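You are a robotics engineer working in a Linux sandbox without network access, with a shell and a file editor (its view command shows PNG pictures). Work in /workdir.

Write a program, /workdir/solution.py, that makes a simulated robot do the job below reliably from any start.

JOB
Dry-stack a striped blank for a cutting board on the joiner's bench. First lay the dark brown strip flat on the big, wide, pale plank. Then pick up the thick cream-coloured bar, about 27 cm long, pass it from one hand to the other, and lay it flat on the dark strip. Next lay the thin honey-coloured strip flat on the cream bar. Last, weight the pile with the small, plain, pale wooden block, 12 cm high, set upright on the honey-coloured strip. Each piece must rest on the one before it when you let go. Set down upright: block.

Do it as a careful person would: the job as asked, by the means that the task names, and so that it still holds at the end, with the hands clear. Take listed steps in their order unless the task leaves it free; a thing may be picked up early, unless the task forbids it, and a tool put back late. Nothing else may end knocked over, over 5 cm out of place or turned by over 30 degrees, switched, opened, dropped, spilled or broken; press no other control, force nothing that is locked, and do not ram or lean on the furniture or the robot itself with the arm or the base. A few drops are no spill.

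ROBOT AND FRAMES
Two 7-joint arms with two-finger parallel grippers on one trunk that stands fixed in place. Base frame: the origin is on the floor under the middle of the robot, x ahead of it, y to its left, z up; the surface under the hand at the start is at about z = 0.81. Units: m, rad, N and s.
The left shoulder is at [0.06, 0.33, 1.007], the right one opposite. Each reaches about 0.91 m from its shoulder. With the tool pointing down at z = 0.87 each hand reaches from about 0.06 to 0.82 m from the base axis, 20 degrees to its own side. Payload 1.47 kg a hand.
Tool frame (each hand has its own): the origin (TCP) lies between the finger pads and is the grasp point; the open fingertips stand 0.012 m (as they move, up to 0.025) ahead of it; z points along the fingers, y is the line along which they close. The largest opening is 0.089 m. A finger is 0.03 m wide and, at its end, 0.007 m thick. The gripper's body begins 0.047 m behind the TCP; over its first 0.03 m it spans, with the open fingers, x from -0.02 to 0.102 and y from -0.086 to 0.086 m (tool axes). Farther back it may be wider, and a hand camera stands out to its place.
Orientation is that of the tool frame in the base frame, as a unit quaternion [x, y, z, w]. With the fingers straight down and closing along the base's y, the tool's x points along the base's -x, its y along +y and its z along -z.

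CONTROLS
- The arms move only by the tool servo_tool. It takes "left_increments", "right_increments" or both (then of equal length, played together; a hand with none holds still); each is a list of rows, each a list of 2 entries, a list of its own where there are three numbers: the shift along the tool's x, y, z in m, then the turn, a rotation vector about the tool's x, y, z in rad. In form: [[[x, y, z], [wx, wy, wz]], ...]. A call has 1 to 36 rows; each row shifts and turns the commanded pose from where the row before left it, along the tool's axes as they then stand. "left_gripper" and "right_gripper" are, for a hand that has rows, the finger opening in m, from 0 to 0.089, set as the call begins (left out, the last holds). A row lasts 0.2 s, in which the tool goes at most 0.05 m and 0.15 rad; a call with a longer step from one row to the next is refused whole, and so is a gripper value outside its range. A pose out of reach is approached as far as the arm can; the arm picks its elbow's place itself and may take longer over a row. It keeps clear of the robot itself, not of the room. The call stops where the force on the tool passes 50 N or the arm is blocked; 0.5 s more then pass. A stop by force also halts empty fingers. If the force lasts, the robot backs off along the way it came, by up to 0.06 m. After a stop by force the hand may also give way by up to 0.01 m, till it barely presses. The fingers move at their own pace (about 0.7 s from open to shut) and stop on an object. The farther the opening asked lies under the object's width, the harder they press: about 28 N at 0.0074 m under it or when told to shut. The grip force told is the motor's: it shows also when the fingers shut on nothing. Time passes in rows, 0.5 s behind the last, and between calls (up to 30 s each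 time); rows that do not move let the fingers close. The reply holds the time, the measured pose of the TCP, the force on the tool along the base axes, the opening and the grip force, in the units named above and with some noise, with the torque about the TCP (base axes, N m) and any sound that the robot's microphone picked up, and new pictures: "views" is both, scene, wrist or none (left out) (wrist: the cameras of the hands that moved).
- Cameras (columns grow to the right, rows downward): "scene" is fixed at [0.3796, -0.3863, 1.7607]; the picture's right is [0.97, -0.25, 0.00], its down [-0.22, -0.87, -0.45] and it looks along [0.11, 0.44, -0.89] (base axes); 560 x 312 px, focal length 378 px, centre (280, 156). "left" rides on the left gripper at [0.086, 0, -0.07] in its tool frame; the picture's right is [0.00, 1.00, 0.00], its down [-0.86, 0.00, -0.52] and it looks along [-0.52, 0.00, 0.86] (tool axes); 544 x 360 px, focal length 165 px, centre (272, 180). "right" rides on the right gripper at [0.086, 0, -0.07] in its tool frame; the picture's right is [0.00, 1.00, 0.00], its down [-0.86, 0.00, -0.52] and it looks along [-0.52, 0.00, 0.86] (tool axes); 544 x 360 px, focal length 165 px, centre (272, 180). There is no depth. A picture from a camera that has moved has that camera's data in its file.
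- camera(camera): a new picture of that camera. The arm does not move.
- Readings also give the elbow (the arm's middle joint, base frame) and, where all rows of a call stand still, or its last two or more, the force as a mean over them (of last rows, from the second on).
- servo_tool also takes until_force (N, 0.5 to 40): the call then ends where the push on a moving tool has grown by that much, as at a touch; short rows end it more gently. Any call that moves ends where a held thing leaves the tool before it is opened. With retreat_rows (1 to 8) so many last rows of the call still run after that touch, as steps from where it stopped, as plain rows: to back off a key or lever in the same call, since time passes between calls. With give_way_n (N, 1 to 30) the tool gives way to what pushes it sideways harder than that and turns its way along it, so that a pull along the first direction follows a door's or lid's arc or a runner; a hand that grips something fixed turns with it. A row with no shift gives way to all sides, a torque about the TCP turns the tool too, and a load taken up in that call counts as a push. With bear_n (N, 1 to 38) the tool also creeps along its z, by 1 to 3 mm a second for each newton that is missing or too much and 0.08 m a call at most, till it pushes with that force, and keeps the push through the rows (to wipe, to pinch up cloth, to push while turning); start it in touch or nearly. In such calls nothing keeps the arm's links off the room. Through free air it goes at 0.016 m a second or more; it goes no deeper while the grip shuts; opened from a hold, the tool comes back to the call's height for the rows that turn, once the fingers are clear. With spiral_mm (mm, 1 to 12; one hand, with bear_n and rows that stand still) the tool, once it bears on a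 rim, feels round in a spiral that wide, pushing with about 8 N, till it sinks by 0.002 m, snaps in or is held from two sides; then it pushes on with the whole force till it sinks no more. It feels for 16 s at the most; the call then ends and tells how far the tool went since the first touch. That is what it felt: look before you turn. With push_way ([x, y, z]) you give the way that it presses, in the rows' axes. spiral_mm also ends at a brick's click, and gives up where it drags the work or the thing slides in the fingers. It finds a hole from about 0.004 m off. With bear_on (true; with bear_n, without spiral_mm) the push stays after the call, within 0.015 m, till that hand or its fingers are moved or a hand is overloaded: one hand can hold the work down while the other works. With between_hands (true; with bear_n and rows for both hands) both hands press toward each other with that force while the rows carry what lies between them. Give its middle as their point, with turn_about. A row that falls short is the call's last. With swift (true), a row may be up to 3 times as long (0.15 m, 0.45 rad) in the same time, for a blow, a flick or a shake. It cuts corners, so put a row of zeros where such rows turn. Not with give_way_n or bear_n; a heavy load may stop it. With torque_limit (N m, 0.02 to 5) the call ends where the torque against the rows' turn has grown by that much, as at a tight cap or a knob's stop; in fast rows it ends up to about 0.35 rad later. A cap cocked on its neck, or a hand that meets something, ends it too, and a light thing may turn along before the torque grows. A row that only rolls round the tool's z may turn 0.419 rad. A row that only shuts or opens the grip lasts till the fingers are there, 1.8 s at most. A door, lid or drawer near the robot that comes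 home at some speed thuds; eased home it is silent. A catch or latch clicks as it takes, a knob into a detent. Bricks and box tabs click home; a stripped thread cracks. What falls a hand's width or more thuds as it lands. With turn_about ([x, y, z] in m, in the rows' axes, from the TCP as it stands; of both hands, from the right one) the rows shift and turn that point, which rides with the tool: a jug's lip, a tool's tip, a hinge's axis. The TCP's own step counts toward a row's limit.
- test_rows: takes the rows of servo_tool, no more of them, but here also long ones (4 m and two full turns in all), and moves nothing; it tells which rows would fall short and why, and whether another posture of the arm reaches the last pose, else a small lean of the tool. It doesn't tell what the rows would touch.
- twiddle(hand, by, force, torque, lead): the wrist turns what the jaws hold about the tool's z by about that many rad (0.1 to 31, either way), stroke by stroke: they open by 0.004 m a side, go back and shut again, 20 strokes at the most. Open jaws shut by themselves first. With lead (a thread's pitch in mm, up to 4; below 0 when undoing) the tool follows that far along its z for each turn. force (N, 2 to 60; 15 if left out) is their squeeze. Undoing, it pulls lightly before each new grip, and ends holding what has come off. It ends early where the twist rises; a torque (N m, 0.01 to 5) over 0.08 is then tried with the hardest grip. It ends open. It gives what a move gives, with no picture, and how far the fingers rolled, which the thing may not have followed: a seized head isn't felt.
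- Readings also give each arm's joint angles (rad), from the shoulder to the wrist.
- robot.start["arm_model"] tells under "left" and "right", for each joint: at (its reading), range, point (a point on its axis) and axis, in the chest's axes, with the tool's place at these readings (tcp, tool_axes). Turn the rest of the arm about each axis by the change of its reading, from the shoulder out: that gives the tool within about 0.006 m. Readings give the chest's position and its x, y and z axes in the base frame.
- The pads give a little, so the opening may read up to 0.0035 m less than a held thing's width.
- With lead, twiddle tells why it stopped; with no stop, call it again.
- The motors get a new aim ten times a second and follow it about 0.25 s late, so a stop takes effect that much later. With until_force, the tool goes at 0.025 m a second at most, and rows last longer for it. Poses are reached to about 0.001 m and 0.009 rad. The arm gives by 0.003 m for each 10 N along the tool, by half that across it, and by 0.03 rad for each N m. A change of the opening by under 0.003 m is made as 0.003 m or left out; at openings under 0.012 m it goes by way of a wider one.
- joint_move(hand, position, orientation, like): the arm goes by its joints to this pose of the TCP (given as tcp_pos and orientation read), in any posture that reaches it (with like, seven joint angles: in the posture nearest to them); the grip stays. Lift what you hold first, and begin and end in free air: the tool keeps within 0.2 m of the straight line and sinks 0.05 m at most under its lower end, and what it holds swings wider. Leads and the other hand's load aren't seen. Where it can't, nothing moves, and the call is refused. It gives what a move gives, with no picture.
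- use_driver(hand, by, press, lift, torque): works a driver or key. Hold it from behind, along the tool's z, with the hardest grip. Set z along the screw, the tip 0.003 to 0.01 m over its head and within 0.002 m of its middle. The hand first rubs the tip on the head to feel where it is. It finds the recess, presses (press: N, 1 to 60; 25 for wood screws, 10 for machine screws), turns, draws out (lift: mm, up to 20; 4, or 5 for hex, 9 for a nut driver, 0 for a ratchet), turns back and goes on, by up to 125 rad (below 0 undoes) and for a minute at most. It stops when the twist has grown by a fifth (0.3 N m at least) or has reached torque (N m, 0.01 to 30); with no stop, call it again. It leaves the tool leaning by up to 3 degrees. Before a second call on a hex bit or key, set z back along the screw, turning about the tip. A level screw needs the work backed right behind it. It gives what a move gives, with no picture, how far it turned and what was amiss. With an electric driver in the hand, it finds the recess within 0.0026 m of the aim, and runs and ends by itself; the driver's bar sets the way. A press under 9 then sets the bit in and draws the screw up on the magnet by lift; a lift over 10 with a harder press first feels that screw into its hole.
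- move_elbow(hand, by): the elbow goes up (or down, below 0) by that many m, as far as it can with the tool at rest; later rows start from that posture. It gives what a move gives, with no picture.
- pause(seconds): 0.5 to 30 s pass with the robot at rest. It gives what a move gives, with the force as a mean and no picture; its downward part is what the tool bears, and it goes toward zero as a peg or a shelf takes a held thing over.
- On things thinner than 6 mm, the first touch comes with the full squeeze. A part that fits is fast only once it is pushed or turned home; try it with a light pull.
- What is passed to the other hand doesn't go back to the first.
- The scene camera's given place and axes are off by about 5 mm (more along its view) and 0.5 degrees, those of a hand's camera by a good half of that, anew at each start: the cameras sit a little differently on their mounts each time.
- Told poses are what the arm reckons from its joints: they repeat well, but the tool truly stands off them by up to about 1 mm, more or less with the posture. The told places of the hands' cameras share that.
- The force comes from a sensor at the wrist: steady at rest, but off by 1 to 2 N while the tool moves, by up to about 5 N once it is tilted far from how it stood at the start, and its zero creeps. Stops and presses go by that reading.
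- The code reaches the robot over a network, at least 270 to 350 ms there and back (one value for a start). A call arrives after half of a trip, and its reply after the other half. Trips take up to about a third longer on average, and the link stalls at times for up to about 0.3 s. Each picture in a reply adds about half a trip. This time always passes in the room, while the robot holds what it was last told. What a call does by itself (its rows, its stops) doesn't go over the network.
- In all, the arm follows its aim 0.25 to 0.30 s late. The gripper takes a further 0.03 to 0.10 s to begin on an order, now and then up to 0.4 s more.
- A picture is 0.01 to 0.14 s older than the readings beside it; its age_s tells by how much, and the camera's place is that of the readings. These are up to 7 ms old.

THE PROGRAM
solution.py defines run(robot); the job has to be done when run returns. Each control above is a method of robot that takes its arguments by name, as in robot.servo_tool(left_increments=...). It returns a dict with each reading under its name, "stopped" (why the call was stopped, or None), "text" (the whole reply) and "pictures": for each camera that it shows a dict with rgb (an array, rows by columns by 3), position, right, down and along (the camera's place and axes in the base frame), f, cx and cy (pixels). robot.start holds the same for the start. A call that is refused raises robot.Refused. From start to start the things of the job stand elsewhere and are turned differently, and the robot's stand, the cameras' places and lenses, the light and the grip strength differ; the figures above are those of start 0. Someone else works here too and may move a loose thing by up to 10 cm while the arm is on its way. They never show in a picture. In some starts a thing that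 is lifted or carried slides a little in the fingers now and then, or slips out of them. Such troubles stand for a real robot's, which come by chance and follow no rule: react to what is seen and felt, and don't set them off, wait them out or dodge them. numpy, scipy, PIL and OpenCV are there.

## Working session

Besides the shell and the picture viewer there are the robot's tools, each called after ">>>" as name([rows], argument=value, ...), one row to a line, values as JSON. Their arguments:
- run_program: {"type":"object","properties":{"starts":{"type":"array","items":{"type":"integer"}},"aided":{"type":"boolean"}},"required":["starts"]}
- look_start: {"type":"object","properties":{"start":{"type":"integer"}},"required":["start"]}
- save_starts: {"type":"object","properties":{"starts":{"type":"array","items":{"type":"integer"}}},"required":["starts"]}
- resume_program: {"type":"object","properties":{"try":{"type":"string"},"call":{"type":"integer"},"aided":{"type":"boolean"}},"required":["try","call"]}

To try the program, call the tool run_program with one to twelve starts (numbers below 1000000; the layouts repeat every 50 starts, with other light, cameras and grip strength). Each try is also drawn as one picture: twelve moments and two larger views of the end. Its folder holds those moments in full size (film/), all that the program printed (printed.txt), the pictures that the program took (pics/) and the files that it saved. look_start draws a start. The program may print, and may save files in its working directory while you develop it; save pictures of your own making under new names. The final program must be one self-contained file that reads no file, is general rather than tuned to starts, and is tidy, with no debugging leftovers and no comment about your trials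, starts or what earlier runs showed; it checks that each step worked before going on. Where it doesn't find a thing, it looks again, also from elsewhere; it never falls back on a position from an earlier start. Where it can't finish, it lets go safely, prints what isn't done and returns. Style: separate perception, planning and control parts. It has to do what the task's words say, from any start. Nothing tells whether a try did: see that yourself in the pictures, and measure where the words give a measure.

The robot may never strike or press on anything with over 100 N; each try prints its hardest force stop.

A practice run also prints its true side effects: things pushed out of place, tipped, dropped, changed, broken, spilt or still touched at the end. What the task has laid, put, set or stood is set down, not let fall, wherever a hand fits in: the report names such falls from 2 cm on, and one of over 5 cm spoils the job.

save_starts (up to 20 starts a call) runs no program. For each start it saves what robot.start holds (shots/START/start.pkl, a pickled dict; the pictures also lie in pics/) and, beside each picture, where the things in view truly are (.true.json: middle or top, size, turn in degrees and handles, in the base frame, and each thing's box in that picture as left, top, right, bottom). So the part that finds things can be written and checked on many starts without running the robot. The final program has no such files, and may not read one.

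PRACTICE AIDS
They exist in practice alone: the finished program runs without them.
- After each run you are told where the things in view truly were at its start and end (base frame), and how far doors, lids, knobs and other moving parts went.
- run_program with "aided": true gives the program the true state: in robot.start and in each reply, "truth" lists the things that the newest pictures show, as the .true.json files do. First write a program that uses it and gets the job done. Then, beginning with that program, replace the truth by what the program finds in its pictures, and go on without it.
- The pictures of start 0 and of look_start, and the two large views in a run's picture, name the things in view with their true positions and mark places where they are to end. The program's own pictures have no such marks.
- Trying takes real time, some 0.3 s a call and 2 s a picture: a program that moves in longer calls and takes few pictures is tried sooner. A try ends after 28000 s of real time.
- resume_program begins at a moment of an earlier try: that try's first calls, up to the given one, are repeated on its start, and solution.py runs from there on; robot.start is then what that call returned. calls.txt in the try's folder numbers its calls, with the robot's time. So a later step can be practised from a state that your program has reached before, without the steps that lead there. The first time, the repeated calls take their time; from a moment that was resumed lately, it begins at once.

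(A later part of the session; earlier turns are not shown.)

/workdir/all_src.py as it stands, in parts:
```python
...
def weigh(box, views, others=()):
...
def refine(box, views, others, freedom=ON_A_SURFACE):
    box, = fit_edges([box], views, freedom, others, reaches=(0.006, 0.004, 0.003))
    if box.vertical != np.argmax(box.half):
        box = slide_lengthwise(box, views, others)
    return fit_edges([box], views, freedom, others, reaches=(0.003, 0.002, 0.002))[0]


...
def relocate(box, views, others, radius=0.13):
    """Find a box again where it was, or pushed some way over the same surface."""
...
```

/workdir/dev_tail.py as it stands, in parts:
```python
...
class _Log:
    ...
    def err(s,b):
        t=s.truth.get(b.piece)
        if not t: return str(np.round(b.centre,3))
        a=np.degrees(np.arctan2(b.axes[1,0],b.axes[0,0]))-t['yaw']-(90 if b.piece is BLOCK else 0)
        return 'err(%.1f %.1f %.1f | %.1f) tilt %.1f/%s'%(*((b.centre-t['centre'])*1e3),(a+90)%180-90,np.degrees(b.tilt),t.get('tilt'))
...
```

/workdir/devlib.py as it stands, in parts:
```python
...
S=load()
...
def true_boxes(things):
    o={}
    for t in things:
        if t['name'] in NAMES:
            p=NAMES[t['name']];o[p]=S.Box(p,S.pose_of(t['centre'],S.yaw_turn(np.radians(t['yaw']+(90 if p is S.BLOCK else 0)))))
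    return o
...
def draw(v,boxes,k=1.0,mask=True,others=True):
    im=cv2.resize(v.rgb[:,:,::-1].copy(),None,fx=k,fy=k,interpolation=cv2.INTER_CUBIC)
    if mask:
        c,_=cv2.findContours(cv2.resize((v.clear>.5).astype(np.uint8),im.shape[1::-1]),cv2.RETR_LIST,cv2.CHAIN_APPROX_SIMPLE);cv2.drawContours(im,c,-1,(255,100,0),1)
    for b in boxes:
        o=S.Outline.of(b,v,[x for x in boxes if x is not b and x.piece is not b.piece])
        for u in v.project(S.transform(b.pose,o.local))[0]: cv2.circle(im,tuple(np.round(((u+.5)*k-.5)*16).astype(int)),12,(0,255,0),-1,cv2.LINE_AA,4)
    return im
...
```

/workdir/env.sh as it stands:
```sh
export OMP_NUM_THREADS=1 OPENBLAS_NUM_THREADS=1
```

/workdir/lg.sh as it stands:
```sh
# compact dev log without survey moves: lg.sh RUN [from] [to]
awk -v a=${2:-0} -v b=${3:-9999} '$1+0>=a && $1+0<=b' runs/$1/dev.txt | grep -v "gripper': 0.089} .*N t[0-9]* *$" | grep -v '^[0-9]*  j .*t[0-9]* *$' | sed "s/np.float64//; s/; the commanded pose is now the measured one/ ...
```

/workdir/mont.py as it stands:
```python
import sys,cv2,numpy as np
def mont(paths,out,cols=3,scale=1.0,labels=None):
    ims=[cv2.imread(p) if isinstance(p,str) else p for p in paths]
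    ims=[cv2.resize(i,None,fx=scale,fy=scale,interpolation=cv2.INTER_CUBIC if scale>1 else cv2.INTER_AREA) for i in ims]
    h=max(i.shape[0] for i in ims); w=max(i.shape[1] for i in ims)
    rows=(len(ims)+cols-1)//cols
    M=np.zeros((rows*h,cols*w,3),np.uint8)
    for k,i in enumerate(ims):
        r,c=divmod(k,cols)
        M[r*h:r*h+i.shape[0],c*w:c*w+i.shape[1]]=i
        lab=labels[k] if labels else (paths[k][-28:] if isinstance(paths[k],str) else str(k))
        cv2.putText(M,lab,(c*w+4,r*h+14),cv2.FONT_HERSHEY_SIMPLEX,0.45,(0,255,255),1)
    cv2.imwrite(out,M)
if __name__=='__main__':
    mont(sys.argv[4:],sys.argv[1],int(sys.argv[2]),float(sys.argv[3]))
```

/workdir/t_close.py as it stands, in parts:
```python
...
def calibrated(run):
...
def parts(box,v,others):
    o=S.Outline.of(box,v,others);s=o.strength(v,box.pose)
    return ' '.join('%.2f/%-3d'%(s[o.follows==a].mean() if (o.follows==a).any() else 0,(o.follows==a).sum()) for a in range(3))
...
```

```bash
cd /workdir && cat t_close.py t_gl.py st.py show.py t_fall.py
```

```text
"""Evidence of true and displaced beliefs in logged single views."""
from devlib import *
rng=np.random.default_rng(0)
def calibrated(run):
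    L=load_log(run);V,cams=log_views(L);idx=sorted(V)
    f=f'runs/{run}/cal.pkl'
    first=[V[i]() for i in idx[:12]]
    if not __import__('os').path.exists(f):
        S.find_pieces(first,list(cams.values()));pickle.dump([c.mount for c in cams.values()],open(f,'wb'))
    for c,m in zip(cams.values(),pickle.load(open(f,'rb'))): c.mount=m
    S.balance_white(first)
    return L,V,cams
def parts(box,v,others):
    o=S.Outline.of(box,v,others);s=o.strength(v,box.pose)
    return ' '.join('%.2f/%-3d'%(s[o.follows==a].mean() if (o.follows==a).any() else 0,(o.follows==a).sum()) for a in range(3))
if __name__=='__main__':
    run=sys.argv[1];L,V,cams=calibrated(run);piece=getattr(S,sys.argv[2])
    for i in map(int,sys.argv[3:]):
        v=V[i]();tb=v.truth;b=tb[piece];oth=[x for x in tb.values() if x is not b]
        f,=S.fit_edges([b],[v],S.ON_A_SURFACE,oth);e=S.weigh(f,[v],oth)
        r,e2=S.relocate(b,[v],oth)
        print(i,'true',err(f,b),parts(f,v,oth),'e%.2f t%.2f s%.2f'%(e.edges,e.tint,e.seen),'| reloc',err(r,b),'%.2f'%e2.score)
        o=[]
        for d in ((.05,0),(-.05,0),(0,.05),(0,-.025),(.03,.03)):
            g=b.at(S.shifted(b.pose,b.axes@(*d,0)));f,=S.fit_edges([g],[v],S.ON_A_SURFACE,oth);e=S.weigh(f,[v],oth);o.append('e%.2f t%.2f'%(e.edges,e.tint))
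        print('      ghosts',*o,sep=' | ')
"""Glimpses of the pile in logged runs: the true belief and displaced ones."""
from t_close import *
import re
ev=lambda e:'e%.2f t%.2f s%.2f=%.2f'%(e.edges,e.tint,e.seen,e.score)
P={p.name:p for p in S.PILE}
for run in sys.argv[1:]:
    L,V,cams=calibrated(run);seen=set()
    for line in open(f'runs/{run}/dev.txt'):
        m=re.match(r'(\d+) relocate (.*) 2v',line)
        if not m or m[2]=='plank': continue
        i=int(m[1]);vs=[V[i-1](),V[i]()];tb={**V[min(V)]().truth}
        for k in sorted(V):
            if k<=i: tb.update(true_boxes(L[k][2].get('truth') or []))
        b=tb[P[m[2]]];oth=[x for x in tb.values() if x is not b]
        n=S.nudged(b,vs,oth);r,e=S.relocate(b,vs,oth)
        print(run,i,m[2],'stay',err(n,b),ev(S.weigh(n,vs,oth)),[ev(S.weigh(n,[v],oth)) for v in vs],'| reloc',err(r,b),ev(e),flush=True)
"""A Job restored from a snapshot of a run."""
from devlib import *
P={p.name:p for p in S.PILE}
def restore(run,i,last=False):
    L=pickle.load(open(f'runs/{run}/log.pkl','rb'));sn=[s for s in pickle.load(open(f'runs/{run}/snap.pkl','rb')) if s['i']==i][0]
    class R: start=L[0][2]
    j=S.Job(R());j.body.readings=[r for n,k,r in L[:i+1] if n!='camera'][-1]
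    j.boxes={P[n]:S.Box(P[n],x) for n,x in sn['boxes'].items()};j.held={h:(P[n],S.Grasp(**g)) for h,(n,g) in sn['held'].items()}
    j.laid=[P[n] for n in sn['laid']];j.front=sn['front'];j.clutter=S.Clutter(sn['H']);return j
from devlib import *
from mont import mont
T=[];N=[]
for a in sys.argv[2:]:
    if '_' in a: L=load_log(a);continue
    T.append(list(L[int(a)][2]['pictures'].values())[0]['rgb'][...,::-1].copy());N.append(a)
mont(T,'v/a.png',3 if len(T)>4 else 2,float(sys.argv[1]),labels=N)
"""find_again after setbacks in logged runs."""
from t_close import *
import time
ev=lambda e:'e%.2f t%.2f s%.2f=%.2f'%(e.edges,e.tint,e.seen,e.score)
run,last=sys.argv[1],int(sys.argv[2]);L,V,cams=calibrated(run)
idx=[k for k in sorted(V) if k<=last][-12:];vs=[V[k]() for k in idx];tb={}
for k in sorted(V):
    if k<=last: tb.update(true_boxes(L[k][2].get('truth') or []))
for name in sys.argv[3:]:
    p=getattr(S,name);oth=[x for x in tb.values() if x.piece is not p];t=time.time()
    b,e=S.find_fallen(p,vs,oth);print(run,name,err(b,tb[p]),'dz %.1f tilt %.1f'%((b.centre-tb[p].centre)[2]*1e3,np.degrees(b.tilt)),ev(e),'%.0fs'%(time.time()-t),flush=True)
```

```bash
cd /workdir && ls runs | tail -40; sh lg.sh 013_start7 | grep -v '^[0-9]* \. ' | head -120
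```

```text
004_start35
005_start0
005_start10
005_start15
005_start2
005_start21
005_start25
005_start27
005_start28
005_start30
005_start38
005_start5
005_start7
006_start0
006_start16
007_start6
008_start14
008_start22
008_start3
008_start9
009_start14
009_start3
009_start9
010_start14
011_start10
011_start14
011_start25
011_start26
011_start30
011_start38
012_start0
012_start2
012_start26
012_start38
013_start1
013_start11
013_start4
013_start5
013_start7
013_start8
28 find_pieces err(-0.9 -1.1 0.0 | 0.2) e0.61 t0.94 s0.94 =0.61; err(-0.7 -0.5 0.0 | 0.2) tilt 0.0/0 e0.53 t0.85 s1.00 =0.53; err(0.0 -0.3 0.0 | 0.1) tilt 0.0/0 e0.56 t0.91 s1.00 =0.56; err(
28 bench_front 0.288 [0.1s]
28 plan_pick dark strip right 1.6 w50+13 off+0 lean12 camU [4.1s]
28 plan_pick dark strip left 1.6 None [3.0s]
30 relocate dark strip 1v moved 3.6 err(-3.6 1.7 0.0 | 0.3) e0.47 t0.62 s0.86 =0.43 [0.4s]
33 nudged dark strip moved 0.1 err(-3.6 1.7 0.0 | 0.2) e0.51 t0.57 s0.81 =0.44 [0.0s]
38 check_grip right err(-3.5 0.8 0.1 | 0.2) tilt 0.5/0 e0.59 t0.34 s0.59 =0.38 [0.0s]
38 plan_put 0.8 [0.3s]
41 check_grip right err(0.4 6.3 -0.2 | 0.3) tilt 0.6/0 e0.56 t0.67 s0.61 =0.54 [0.0s]
41 relocate plank 2v moved 1.1 err(-0.9 -0.4 0.0 | 0.0) e0.64 t0.90 s0.47 =0.63 [1.2s]
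41 nudged plank moved 0.9 err(-0.9 -0.7 0.0 | 0.0) e0.64 t0.90 s0.47 =0.63 [0.0s]
43 check_grip right err(0.4 6.3 -0.6 | 0.3) tilt 0.1/0 e0.70 t0.71 s0.61 =0.70 [0.0s]
52 relocate plank 3v moved 0.9 err(-0.2 -0.5 0.0 | 0.2) e0.59 t0.95 s0.71 =0.59 [2.1s]
52 relocate dark strip 3v moved 3.1 err(0.2 2.4 0.0 | -0.0) e0.69 t0.93 s0.86 =0.69 [0.9s]
52 ## The dark strip is laid.
52 plan_pick cream bar right 1.9 w60+29 off+35 lean24 camU [5.0s]
52 plan_pick cream bar left 1.9 None [1.4s]
54 relocate cream bar 1v moved 1.3 err(1.2 -0.7 0.0 | -0.0) e0.63 t0.85 s1.00 =0.63 [0.5s]
57 nudged cream bar moved 0.6 err(1.8 -0.8 0.0 | -0.1) e0.59 t0.77 s1.00 =0.59 [0.0s]
62 check_grip right err(1.7 -0.6 0.4 | 0.1) tilt 0.7/0 e0.49 t0.61 s0.80 =0.44 [0.0s]
62 plan_put 0.9 [3.9s]
63 ## Setback: the right hand was stopped: stopped in row 11 (right hand): the held thing left the tool.
95 relocate plank 12v moved 0.9 err(-0.8 -1.1 0.0 | 0.2) e0.61 t0.96 s0.94 =0.61 [4.4s]
95 relocate dark strip 12v moved 3.3 err(-1.3 -0.5 0.0 | -0.1) e0.59 t0.90 s1.00 =0.59 [2.1s]
95 relocate block 12v moved 0.1 err(-0.8 -0.0 0.0 | 0.6) e0.54 t0.91 s1.00 =0.54 [1.7s]
95 relocate honey strip 12v moved 0.2 err(-1.4 -0.1 0.0 | 0.3) e0.45 t0.84 s1.00 =0.45 [2.1s]
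95 relocate cream bar 12v moved 24.6 err(0.4 -0.3 0.0 | -0.2) e0.62 t0.95 s1.00 =0.62 [2.5s]
95 plan_pick cream bar right 2.0 w60+29 off+35 lean24 camU [4.9s]
95 plan_pick cream bar left 2.0 None [1.1s]
97 relocate cream bar 1v moved 1.4 err(1.7 -0.6 0.0 | -0.3) e0.61 t0.75 s1.00 =0.61 [0.6s]
100 nudged cream bar moved 0.7 err(2.4 -0.5 0.0 | -0.3) e0.57 t0.65 s1.00 =0.54 [0.0s]
105 check_grip right err(2.1 -0.1 0.1 | -0.1) tilt 0.2/0 e0.55 t0.52 s0.80 =0.45 [0.0s]
105 plan_put 0.8 [3.3s]
109 check_grip right err(0.5 2.8 1.5 | -0.0) tilt 0.3/0 e0.57 t0.73 s0.80 =0.57 [0.1s]
109 plan_pick cream bar left 1.5 w60+29 off-20 lean52 camT [2.2s]
112 check_grip right err(0.2 2.8 1.6 | 0.1) tilt 0.5/0 e0.53 t0.75 s0.80 =0.53 [0.1s]
116 check_grip right err(-0.0 2.8 1.3 | 0.2) tilt 0.2/0 e0.50 t0.66 s0.84 =0.48 [0.0s]
123 plan_put 0.4 [0.3s]
126 check_grip left err(-2.3 3.1 5.1 | -0.0) tilt 1.3/0 e0.48 t0.82 s0.47 =0.47 [0.1s]
126 relocate plank 2v moved 2.1 err(-2.7 -0.4 0.0 | -0.0) e0.64 t0.94 s0.39 =0.57 [1.8s]
126 nudged plank moved 2.0 err(-2.7 -0.6 0.0 | -0.0) e0.64 t0.94 s0.39 =0.57 [0.0s]
126 relocate dark strip 2v moved 1.0 err(-1.0 0.2 0.0 | -0.3) e0.59 t0.77 s0.50 =0.59 [0.4s]
126 nudged dark strip moved 0.6 err(-1.0 -0.2 0.0 | -0.3) e0.59 t0.77 s0.50 =0.59 [0.0s]
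128 check_grip left err(-1.0 2.5 0.6 | -0.7) tilt 1.9/2 e0.40 t0.84 s0.47 =0.39 [0.0s]
137 relocate plank 3v moved 1.2 err(-1.6 -0.4 0.0 | -0.1) e0.67 t0.93 s0.88 =0.67 [1.9s]
137 relocate cream bar 3v moved 3.7 err(-0.5 -0.7 0.0 | 0.1) e0.53 t0.94 s1.00 =0.53 [0.7s]
137 ## The cream bar is laid.
137 plan_pick honey strip left 7.6 w50+34 off+0 lean34 camU [33.3s]
137 plan_pick honey strip right 7.6 None [0.5s]
140 relocate honey strip 1v moved 1.6 err(-0.7 -1.4 0.0 | 0.1) e0.53 t0.73 s1.00 =0.53 [0.4s]
143 nudged honey strip moved 0.8 err(-0.2 -0.8 0.0 | 0.2) e0.52 t0.63 s0.91 =0.49 [0.0s]
148 check_grip left err(-0.4 -0.9 -0.6 | 0.1) tilt 0.1/0 e0.60 t0.44 s0.56 =0.44 [0.0s]
148 plan_put 16.0 [2.0s]
151 FAULT honey strip [0.301 0.101 0.932]
151 ## Setback: injected slip.
151 plan_travel 2.0 [1.4s]
183 relocate plank 12v moved 2.1 err(-0.9 -1.2 0.0 | 0.2) e0.62 t0.93 s0.92 =0.62 [4.1s]
183 relocate cream bar 12v moved 0.4 err(-0.2 -0.9 0.0 | 0.2) e0.57 t0.95 s0.97 =0.57 [1.5s]
183 relocate block 12v moved 0.2 err(-0.9 -0.1 0.0 | 0.6) e0.54 t0.91 s1.00 =0.54 [1.4s]
183 relocate honey strip 12v moved 5.3 err(17.9 -1.1 15.0 | -0.3) tilt 26.0/0 e0.20 t0.43 s0.77 =0.15 [1.6s]
183 find_fallen honey strip err(-0.4 -0.5 0.0 | 0.6) e0.50 t0.63 s0.70 =0.47 [13.9s]
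183 plan_pick honey strip left 2.5 w50+34 off-20 lean0 cam- [14.0s]
183 plan_pick honey strip right 2.5 None [16.9s]
185 relocate honey strip 1v moved 1.6 err(-1.8 0.1 0.0 | 0.2) e0.63 t0.75 s1.00 =0.63 [0.6s]
188 nudged honey strip moved 0.7 err(-1.3 0.5 0.0 | 0.2) e0.60 t0.75 s1.00 =0.60 [0.0s]
193 check_grip left err(-1.7 0.9 -0.9 | 0.1) tilt 0.1/0 e0.68 t0.63 s0.52 =0.64 [0.0s]
193 plan_put 2.1 [3.0s]
196 check_grip left err(-0.7 1.1 -0.6 | 0.1) tilt 2.7/2 e0.66 t0.62 s0.58 =0.61 [0.1s]
196 relocate plank 2v moved 1.3 err(-2.0 -0.6 0.0 | 0.3) e0.64 t0.91 s0.26 =0.49 [2.2s]
196 nudged plank moved 1.2 err(-2.0 -0.8 0.0 | 0.3) e0.64 t0.91 s0.26 =0.49 [0.0s]
196 relocate cream bar 2v moved 2.0 err(0.1 1.1 0.0 | -0.0) e0.55 t0.86 s0.55 =0.55 [0.6s]
196 nudged cream bar moved 1.8 err(0.0 0.9 0.0 | 0.0) e0.52 t0.86 s0.55 =0.52 [0.0s]
198 check_grip left err(-1.5 1.1 -1.8 | -0.1) tilt 0.2/0 e0.68 t0.60 s0.58 =0.61 [0.0s]
207 relocate plank 3v moved 1.8 err(-1.6 -0.4 0.0 | 0.0) e0.66 t0.89 s0.83 =0.66 [2.0s]
207 relocate honey strip 3v moved 0.7 err(-0.9 0.9 0.0 | -0.1) e0.64 t0.77 s1.00 =0.64 [0.8s]
207 ## The honey strip is laid.
207 plan_pick block left 1.2 w40+34 off-2 lean15 camU [2.9s]
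207 plan_pick block right 1.2 None [1.2s]
209 relocate block 1v moved 0.5 err(-1.1 0.2 0.0 | 1.2) e0.52 t0.94 s1.00 =0.52 [0.3s]
212 nudged block moved 0.8 err(-0.7 0.9 0.0 | 1.4) e0.53 t0.81 s1.00 =0.53 [0.0s]
217 check_grip left err(0.7 2.1 7.7 | -0.5) tilt 0.5/0 e0.50 t0.61 s0.10 =0.27 [0.1s]
217 plan_put 0.5 [0.3s]
220 FAULT block [0.447 0.173 0.984]
220 ## Setback: injected slip.
252 relocate plank 12v moved 1.3 err(-0.8 -1.1 0.0 | 0.2) e0.58 t0.83 s0.93 =0.58 [2.7s]
252 relocate honey strip 12v moved 1.9 err(-0.5 0.3 0.0 | -0.4) e0.58 t0.68 s1.00 =0.57 [1.1s]
252 relocate block 12v moved 2.5 err(0.3 -104.9 25.0 | 3.0) tilt 0.0/90 e0.16 t0.64 s1.00 =0.15 [1.0s]
252 find_fallen block err(-1.6 -1.4 0.0 | -0.1) tilt 90.0/90 e0.52 t0.96 s1.00 =0.52 [58.2s]
252 plan_pick block left 3.0 w40+8 off+2 lean24 camT [0.9s]
252 plan_pick block right 3.0 None [0.3s]
254 relocate block 1v moved 1.5 err(-1.4 -0.6 0.0 | -1.2) tilt 90.0/90 e0.54 t0.95 s1.00 =0.54 [0.4s]
257 nudged block moved 1.1 err(-1.5 -0.7 0.0 | -0.2) tilt 90.0/90 e0.51 t0.89 s0.78 =0.51 [0.0s]
262 check_grip left err(-1.3 -0.1 -0.5 | -3.7) tilt 89.1/90 e0.68 t0.84 s0.53 =0.68 [0.1s]
262 plan_put 0.7 [0.2s]
265 check_grip left err(-0.4 3.1 12.5 | -0.3) tilt 1.8/1 e0.39 t0.50 s0.43 =0.29 [0.1s]
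265 relocate plank 2v moved 2.0 err(-1.2 -0.0 0.0 | -0.1) e0.50 t0.41 s0.37 =0.31 [1.1s]
265 nudged plank moved 1.6 err(-1.2 -0.4 0.0 | -0.1) e0.49 t0.41 s0.37 =0.30 [0.0s]
265 relocate honey strip 2v moved 0.5 err(-0.9 0.4 0.0 | -0.2) e0.53 t0.39 s0.48 =0.36 [0.4s]
265 nudged honey strip moved 0.5 err(-1.0 0.3 0.0 | -0.2) e0.53 t0.39 s0.48 =0.36 [0.0s]
267 check_grip left err(-0.7 0.9 1.1 | -0.1) tilt 2.4/1 e0.58 t0.50 s0.20 =0.33 [0.1s]
276 relocate plank 3v moved 0.2 err(-1.3 -0.2 0.0 | -0.1) e0.63 t0.90 s0.68 =0.63 [1.8s]
276 relocate block 3v moved 1.4 err(0.2 2.3 0.0 | -1.3) e0.43 t0.50 s1.00 =0.34 [0.3s]
276 ## The block is laid.
276 cpu 274
```

```bash
cd /workdir && sh lg.sh 013_start8 | tail -75
```

```text
151 nudged plank moved 1.8 err(-2.1 -0.8 0.0 | 0.5) e0.61 t0.89 s0.21 =0.44 [0.1s]
151 relocate cream bar 2v moved 0.8 err(0.8 -0.7 0.0 | -0.2) e0.60 t0.85 s0.43 =0.56 [0.7s]
151 nudged cream bar moved 0.8 err(0.8 -0.7 0.0 | -0.2) e0.60 t0.85 s0.43 =0.56 [0.0s]
152 . l 9 [0.365 0.182 0.916] F [-0.2 -0.2 -1.2] op 0.0500 28N t362 
153 check_grip left err(0.4 0.9 -1.2 | 0.4) tilt 0.2/0 e0.70 t0.63 s0.52 =0.65 [0.0s]
154 . l 3 [0.364 0.181 0.916] F [-0.2 -0.2 -1.2] op 0.0500 28N t364 
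155 . l 28 {'until_force': 5.0} [0.364 0.181 0.896] F [-0.3 -0.5 0.5] op 0.0500 28N t369 stopped in row 20 (left hand): TOUCH; the commanded pose now lies on the row's line, as far along as 
156 . l 1 {g: 0.084} [0.364 0.181 0.896] F [-0.5 -0.1 0.3] op 0.0844 0N t370 
157 . l 13 [0.364 0.182 1.016] F [-0.4 -0.3 0.1] op 0.0844 0N t374 
162 relocate plank 3v moved 2.0 err(-0.9 0.4 0.0 | 0.3) e0.65 t0.89 s0.96 =0.65 [2.4s]
162 relocate honey strip 3v moved 0.6 err(0.3 0.6 0.0 | 0.0) e0.64 t0.76 s1.00 =0.64 [0.7s]
162 ## The honey strip is laid.
162 plan_pick block left 4.1 w70+19 off+0 lean42 camT [3.3s]
162 plan_pick block right 2.1 w70+19 off+0 lean54 camT [1.7s]
163 . r 21 [0.651 0.062 0.97 ] F [0.8 0.5 0.9] op 0.0884 0N t398 
164 relocate block 1v moved 1.3 err(-1.3 1.3 0.0 | 0.7) e0.51 t0.93 s1.00 =0.51 [0.4s]
166 . r 8 [0.702 0.051 0.931] F [0.4 1. 1. ] op 0.0884 0N t402 
167 nudged block moved 0.8 err(-0.6 1.0 0.0 | 0.0) e0.57 t0.94 s1.00 =0.57 [0.0s]
168 . r 3 [0.706 0.05 0.928] F [0.5 0.6 0.8] op 0.0884 0N t404 
169 . r 15 {'until_force': 5.0} [0.746 0.041 0.898] F [0.2 0.5 0.9] op 0.0884 0N t408 
170 . r 1 {g: 0.05500000000000001} [0.746 0.041 0.898] F [0.2 0.4 1. ] op 0.0700 28N t410 
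171 . r 7 [0.746 0.041 0.925] F [ 0.4 0.9 -1.9] op 0.0700 28N t412 
172 check_grip right err(-2.1 1.9 0.5 | 0.2) tilt 2.6/0 e0.65 t0.69 s0.53 =0.64 [0.1s]
172 plan_put 0.8 [0.3s]
173 . r 6 [0.668 0.076 0.942] F [ 0.3 0.3 -1. ] op 0.0700 28N t415 
174 . r 6 [0.668 0.076 0.956] F [ 0.7 1.2 -0.7] op 0.0700 28N t417 
175 FAULT block [0.679 0.077 0.93 ]
175 ## Setback: injected slip.
207 relocate plank 12v moved 2.2 err(-0.4 -0.8 0.0 | 0.6) e0.63 t0.92 s0.91 =0.63 [3.7s]
207 relocate honey strip 12v moved 0.7 err(-0.4 0.7 0.0 | -0.1) e0.56 t0.67 s1.00 =0.55 [1.2s]
207 relocate block 12v moved 2.1 err(44.1 -14.3 40.0 | 18.8) tilt 0.0/90 e0.11 t0.58 s1.00 =0.10 [1.6s]
207 find_fallen block err(-1.2 0.6 0.0 | 7.5) tilt 90.0/90 e0.48 t0.94 s1.00 =0.48 [74.3s]
207 plan_pick block left 2.4 w70+19 off+0 lean24 camU [3.6s]
207 plan_pick block right 2.4 None [2.8s]
208 . l 18 [0.589 0.111 0.944] F [0.1 0.1 0.8] op 0.0888 0N t515 
209 relocate block 1v moved 1.5 err(-1.9 2.0 0.0 | 7.4) tilt 90.0/90 e0.41 t0.72 s1.00 =0.41 [0.5s]
211 TRUTH block [0.636, 0.093, 0.83] -28.0 -> [0.573, 0.141, 0.83] -59.0 90
211 . l 8 [0.613 0.103 0.886] F [-0.2 0. 0.7] op 0.0888 0N t520 
212 nudged block moved 2.5 err(60.2 -48.3 0.0 | 38.4) tilt 90.0/90 e0.04 t0.66 s1.00 =0.04 [0.0s]
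213 . l 8 [0.588 0.112 0.944] F [0. 0.1 0.6] op 0.0888 0N t522 
213 ## Setback: the block is no longer under the hand.
245 relocate plank 12v moved 0.1 err(-0.4 -0.8 0.0 | 0.6) e0.63 t0.91 s0.91 =0.63 [3.5s]
245 relocate honey strip 12v moved 0.1 err(-0.5 0.6 0.0 | -0.1) e0.56 t0.66 s1.00 =0.54 [1.6s]
245 relocate block 12v moved 64.3 err(-0.8 0.6 0.0 | 39.0) tilt 90.0/90 e0.51 t0.95 s1.00 =0.51 [1.4s]
245 plan_pick block left 2.5 w70+19 off+0 lean12 camU [4.4s]
245 plan_pick block right 2.5 None [1.9s]
246 . l 16 [0.528 0.156 0.949] F [-0.2 0. 0.5] op 0.0888 0N t600 
247 relocate block 1v moved 1.1 err(-1.1 1.6 0.0 | 39.0) tilt 90.0/90 e0.45 t0.81 s1.00 =0.45 [0.3s]
249 . l 8 [0.543 0.153 0.888] F [ 0.1 -0.1 0.6] op 0.0888 0N t604 
250 nudged block moved 0.5 err(-1.2 2.1 0.0 | 39.0) tilt 90.0/90 e0.42 t0.72 s1.00 =0.42 [0.0s]
251 . l 3 [0.543 0.153 0.883] F [ 0.4 -0.3 0.4] op 0.0888 0N t606 
252 . l 15 {'until_force': 5.0} [0.554 0.15 0.834] F [ 0.3 -0.4 0.4] op 0.0888 0N t610 
253 . l 1 {g: 0.05500000000000001} [0.553 0.151 0.834] F [ 0.9 -0.6 0.5] op 0.0700 28N t612 
254 . l 7 [0.552 0.15 0.86 ] F [ 0. -0.2 -2.1] op 0.0700 28N t614 
255 check_grip left err(-0.3 1.7 -0.4 | 8.9) tilt 89.6/90 e0.43 t0.26 s0.57 =0.24 [0.1s]
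255 plan_put 1.5 [0.2s]
256 . l 34 [0.446 0.185 0.991] F [ 0.4 1.2 -2.5] op 0.0700 28N t622 
258 check_grip left err(-2.3 0.0 -0.6 | 0.5) tilt 0.3/0 e0.47 t0.93 s0.67 =0.47 [0.1s]
258 relocate plank 2v moved 32.6 err(-32.9 -0.6 0.0 | 1.7) e0.58 t0.90 s0.25 =0.44 [1.1s]
258 plan_put 1.5 [0.2s]
259 . l 4 [0.415 0.185 0.992] F [ 0.5 1.6 -2.1] op 0.0700 28N t626 
261 check_grip left err(-2.6 -0.5 0.4 | 0.3) tilt 0.5/0 e0.62 t0.92 s0.67 =0.62 [0.2s]
261 relocate plank 2v moved 8.0 err(-40.9 -1.4 0.0 | 1.6) e0.48 t0.50 s0.14 =0.25 [1.4s]
261 nudged plank moved 7.2 err(-40.1 -0.8 0.0 | 1.4) e0.48 t0.50 s0.14 =0.24 [0.0s]
262 . l 9 [0.335 0.184 0.98 ] F [ 0.6 1.3 -2.3] op 0.0700 28N t632 
263 check_grip left err(-1.5 -0.5 0.1 | 0.6) tilt 1.4/1 e0.59 t0.88 s0.60 =0.59 [0.1s]
264 . l 4 [0.335 0.184 0.982] F [ 0.7 1.4 -2.2] op 0.0700 28N t634 
265 . l 27 {'until_force': 5.0} [0.335 0.184 0.964] F [0.3 1.2 0.5] op 0.0700 28N t639 stopped in row 20 (left hand): TOUCH; the commanded pose now lies on the row's line, as far along as th
266 TRUTH block [0.335, 0.18, 0.94] 90.0 -> [0.329, 0.18, 0.939] 89.0 5
267 TRUTH block [0.329, 0.18, 0.939] 89.0 -> [0.213, 0.52, 0.036] 39.0 90
267 . l 13 [0.335 0.3 0.993] F [0.3 1.1 0.1] op 0.0884 0N t644 
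272 relocate plank 3v moved 39.3 err(-0.9 0.6 0.0 | 0.3) e0.59 t0.93 s0.68 =0.59 [1.4s]
272 relocate block 3v moved 25.5 err(149.2 -359.8 905.0 | -47.4) tilt 0.0/90 e0.24 t0.90 s1.00 =0.24 [0.4s]
272 ## The block is laid.
272 cpu 209
```

```bash
cd /workdir && . ./env.sh && cat > t_a.py <<'E'
from t_close import *
from mont import mont
ev=lambda e:'e%.2f t%.2f s%.2f=%.2f'%(e.edges,e.tint,e.seen,e.score)
L,V,cams=calibrated('013_start8');vs=[V[257](),V[258]()];tb={}
for k in sorted(V):
    if k<=258: tb.update(true_boxes(L[k][2].get('truth') or []))
b=tb[S.PLANK];oth=[x for x in tb.values() if x is not b]
st=S.refine(b,vs,oth);print(err(st,b),ev(S.weigh(st,vs,oth)),[parts(st,v,oth) for v in vs])
r,e=S.relocate(b,vs,oth);print(err(r,b),ev(e),[parts(r,v,oth) for v in vs])
mont([draw(v,[x]+oth,1.3) for x in (b,r) for v in vs],'v/a.png',2,1.0)
E
python3 t_a.py
```

```text
( -5.2  -0.6  0.3) e0.58 t0.50 s0.24=0.35 ['0.86/24  0.61/18  0.00/0  ', '0.06/3   0.61/9   0.00/2  ']
( -5.2  -0.6  0.3) e0.58 t0.50 s0.24=0.35 ['0.86/24  0.61/18  0.00/0  ', '0.06/3   0.61/9   0.00/2  ']
```

View /workdir/v/a.png

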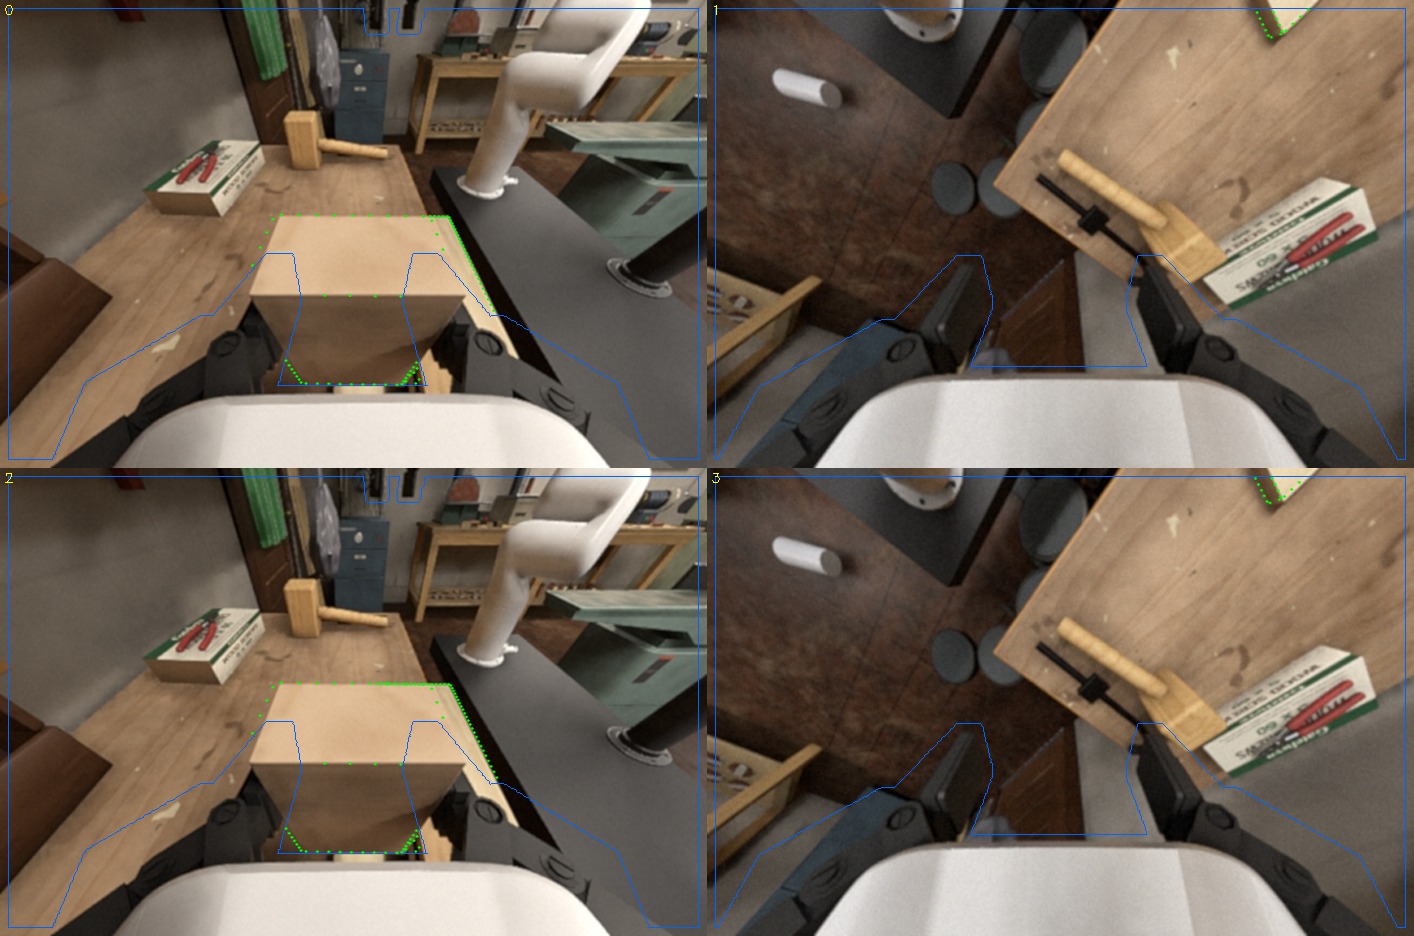

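```bash
cd /workdir && . ./env.sh && grep -h "TRUTH plank" runs/*/dev.txt | head -20; grep -c TRUTH runs/*/dev.txt | tr '\n' ' '; cat > t_b.py <<'E'
import cv2,glob
from mont import mont
T=[cv2.imread(glob.glob(f'shots/{n}/pics/*scene.png')[0]) for n in (0,1,3,5,8,11,14,22,30,33,36,38)]
mont(T,'v/a.png',3,0.9)
E
python3 t_b.py
```

```text
runs/006_start0/dev.txt:0 runs/006_start16/dev.txt:0 runs/008_start14/dev.txt:0 runs/008_start22/dev.txt:2 runs/008_start3/dev.txt:1 runs/008_start9/dev.txt:0 runs/009_start14/dev.txt:0 runs/009_start3/dev.txt:0 runs/009_start9/dev.txt:1 runs/011_start10/dev.txt:3 runs/011_start14/dev.txt:0 runs/011_start25/dev.txt:0 runs/011_start26/dev.txt:0 runs/011_start30/dev.txt:0 runs/011_start38/dev.txt:0 runs/012_start0/dev.txt:0 runs/012_start2/dev.txt:0 runs/012_start26/dev.txt:0 runs/012_start38/dev.txt:1 runs/013_start1/dev.txt:0 runs/013_start11/dev.txt:6 runs/013_start4/dev.txt:2 runs/013_start5/dev.txt:4 runs/013_start7/dev.txt:0 runs/013_start8/dev.txt:3 
```

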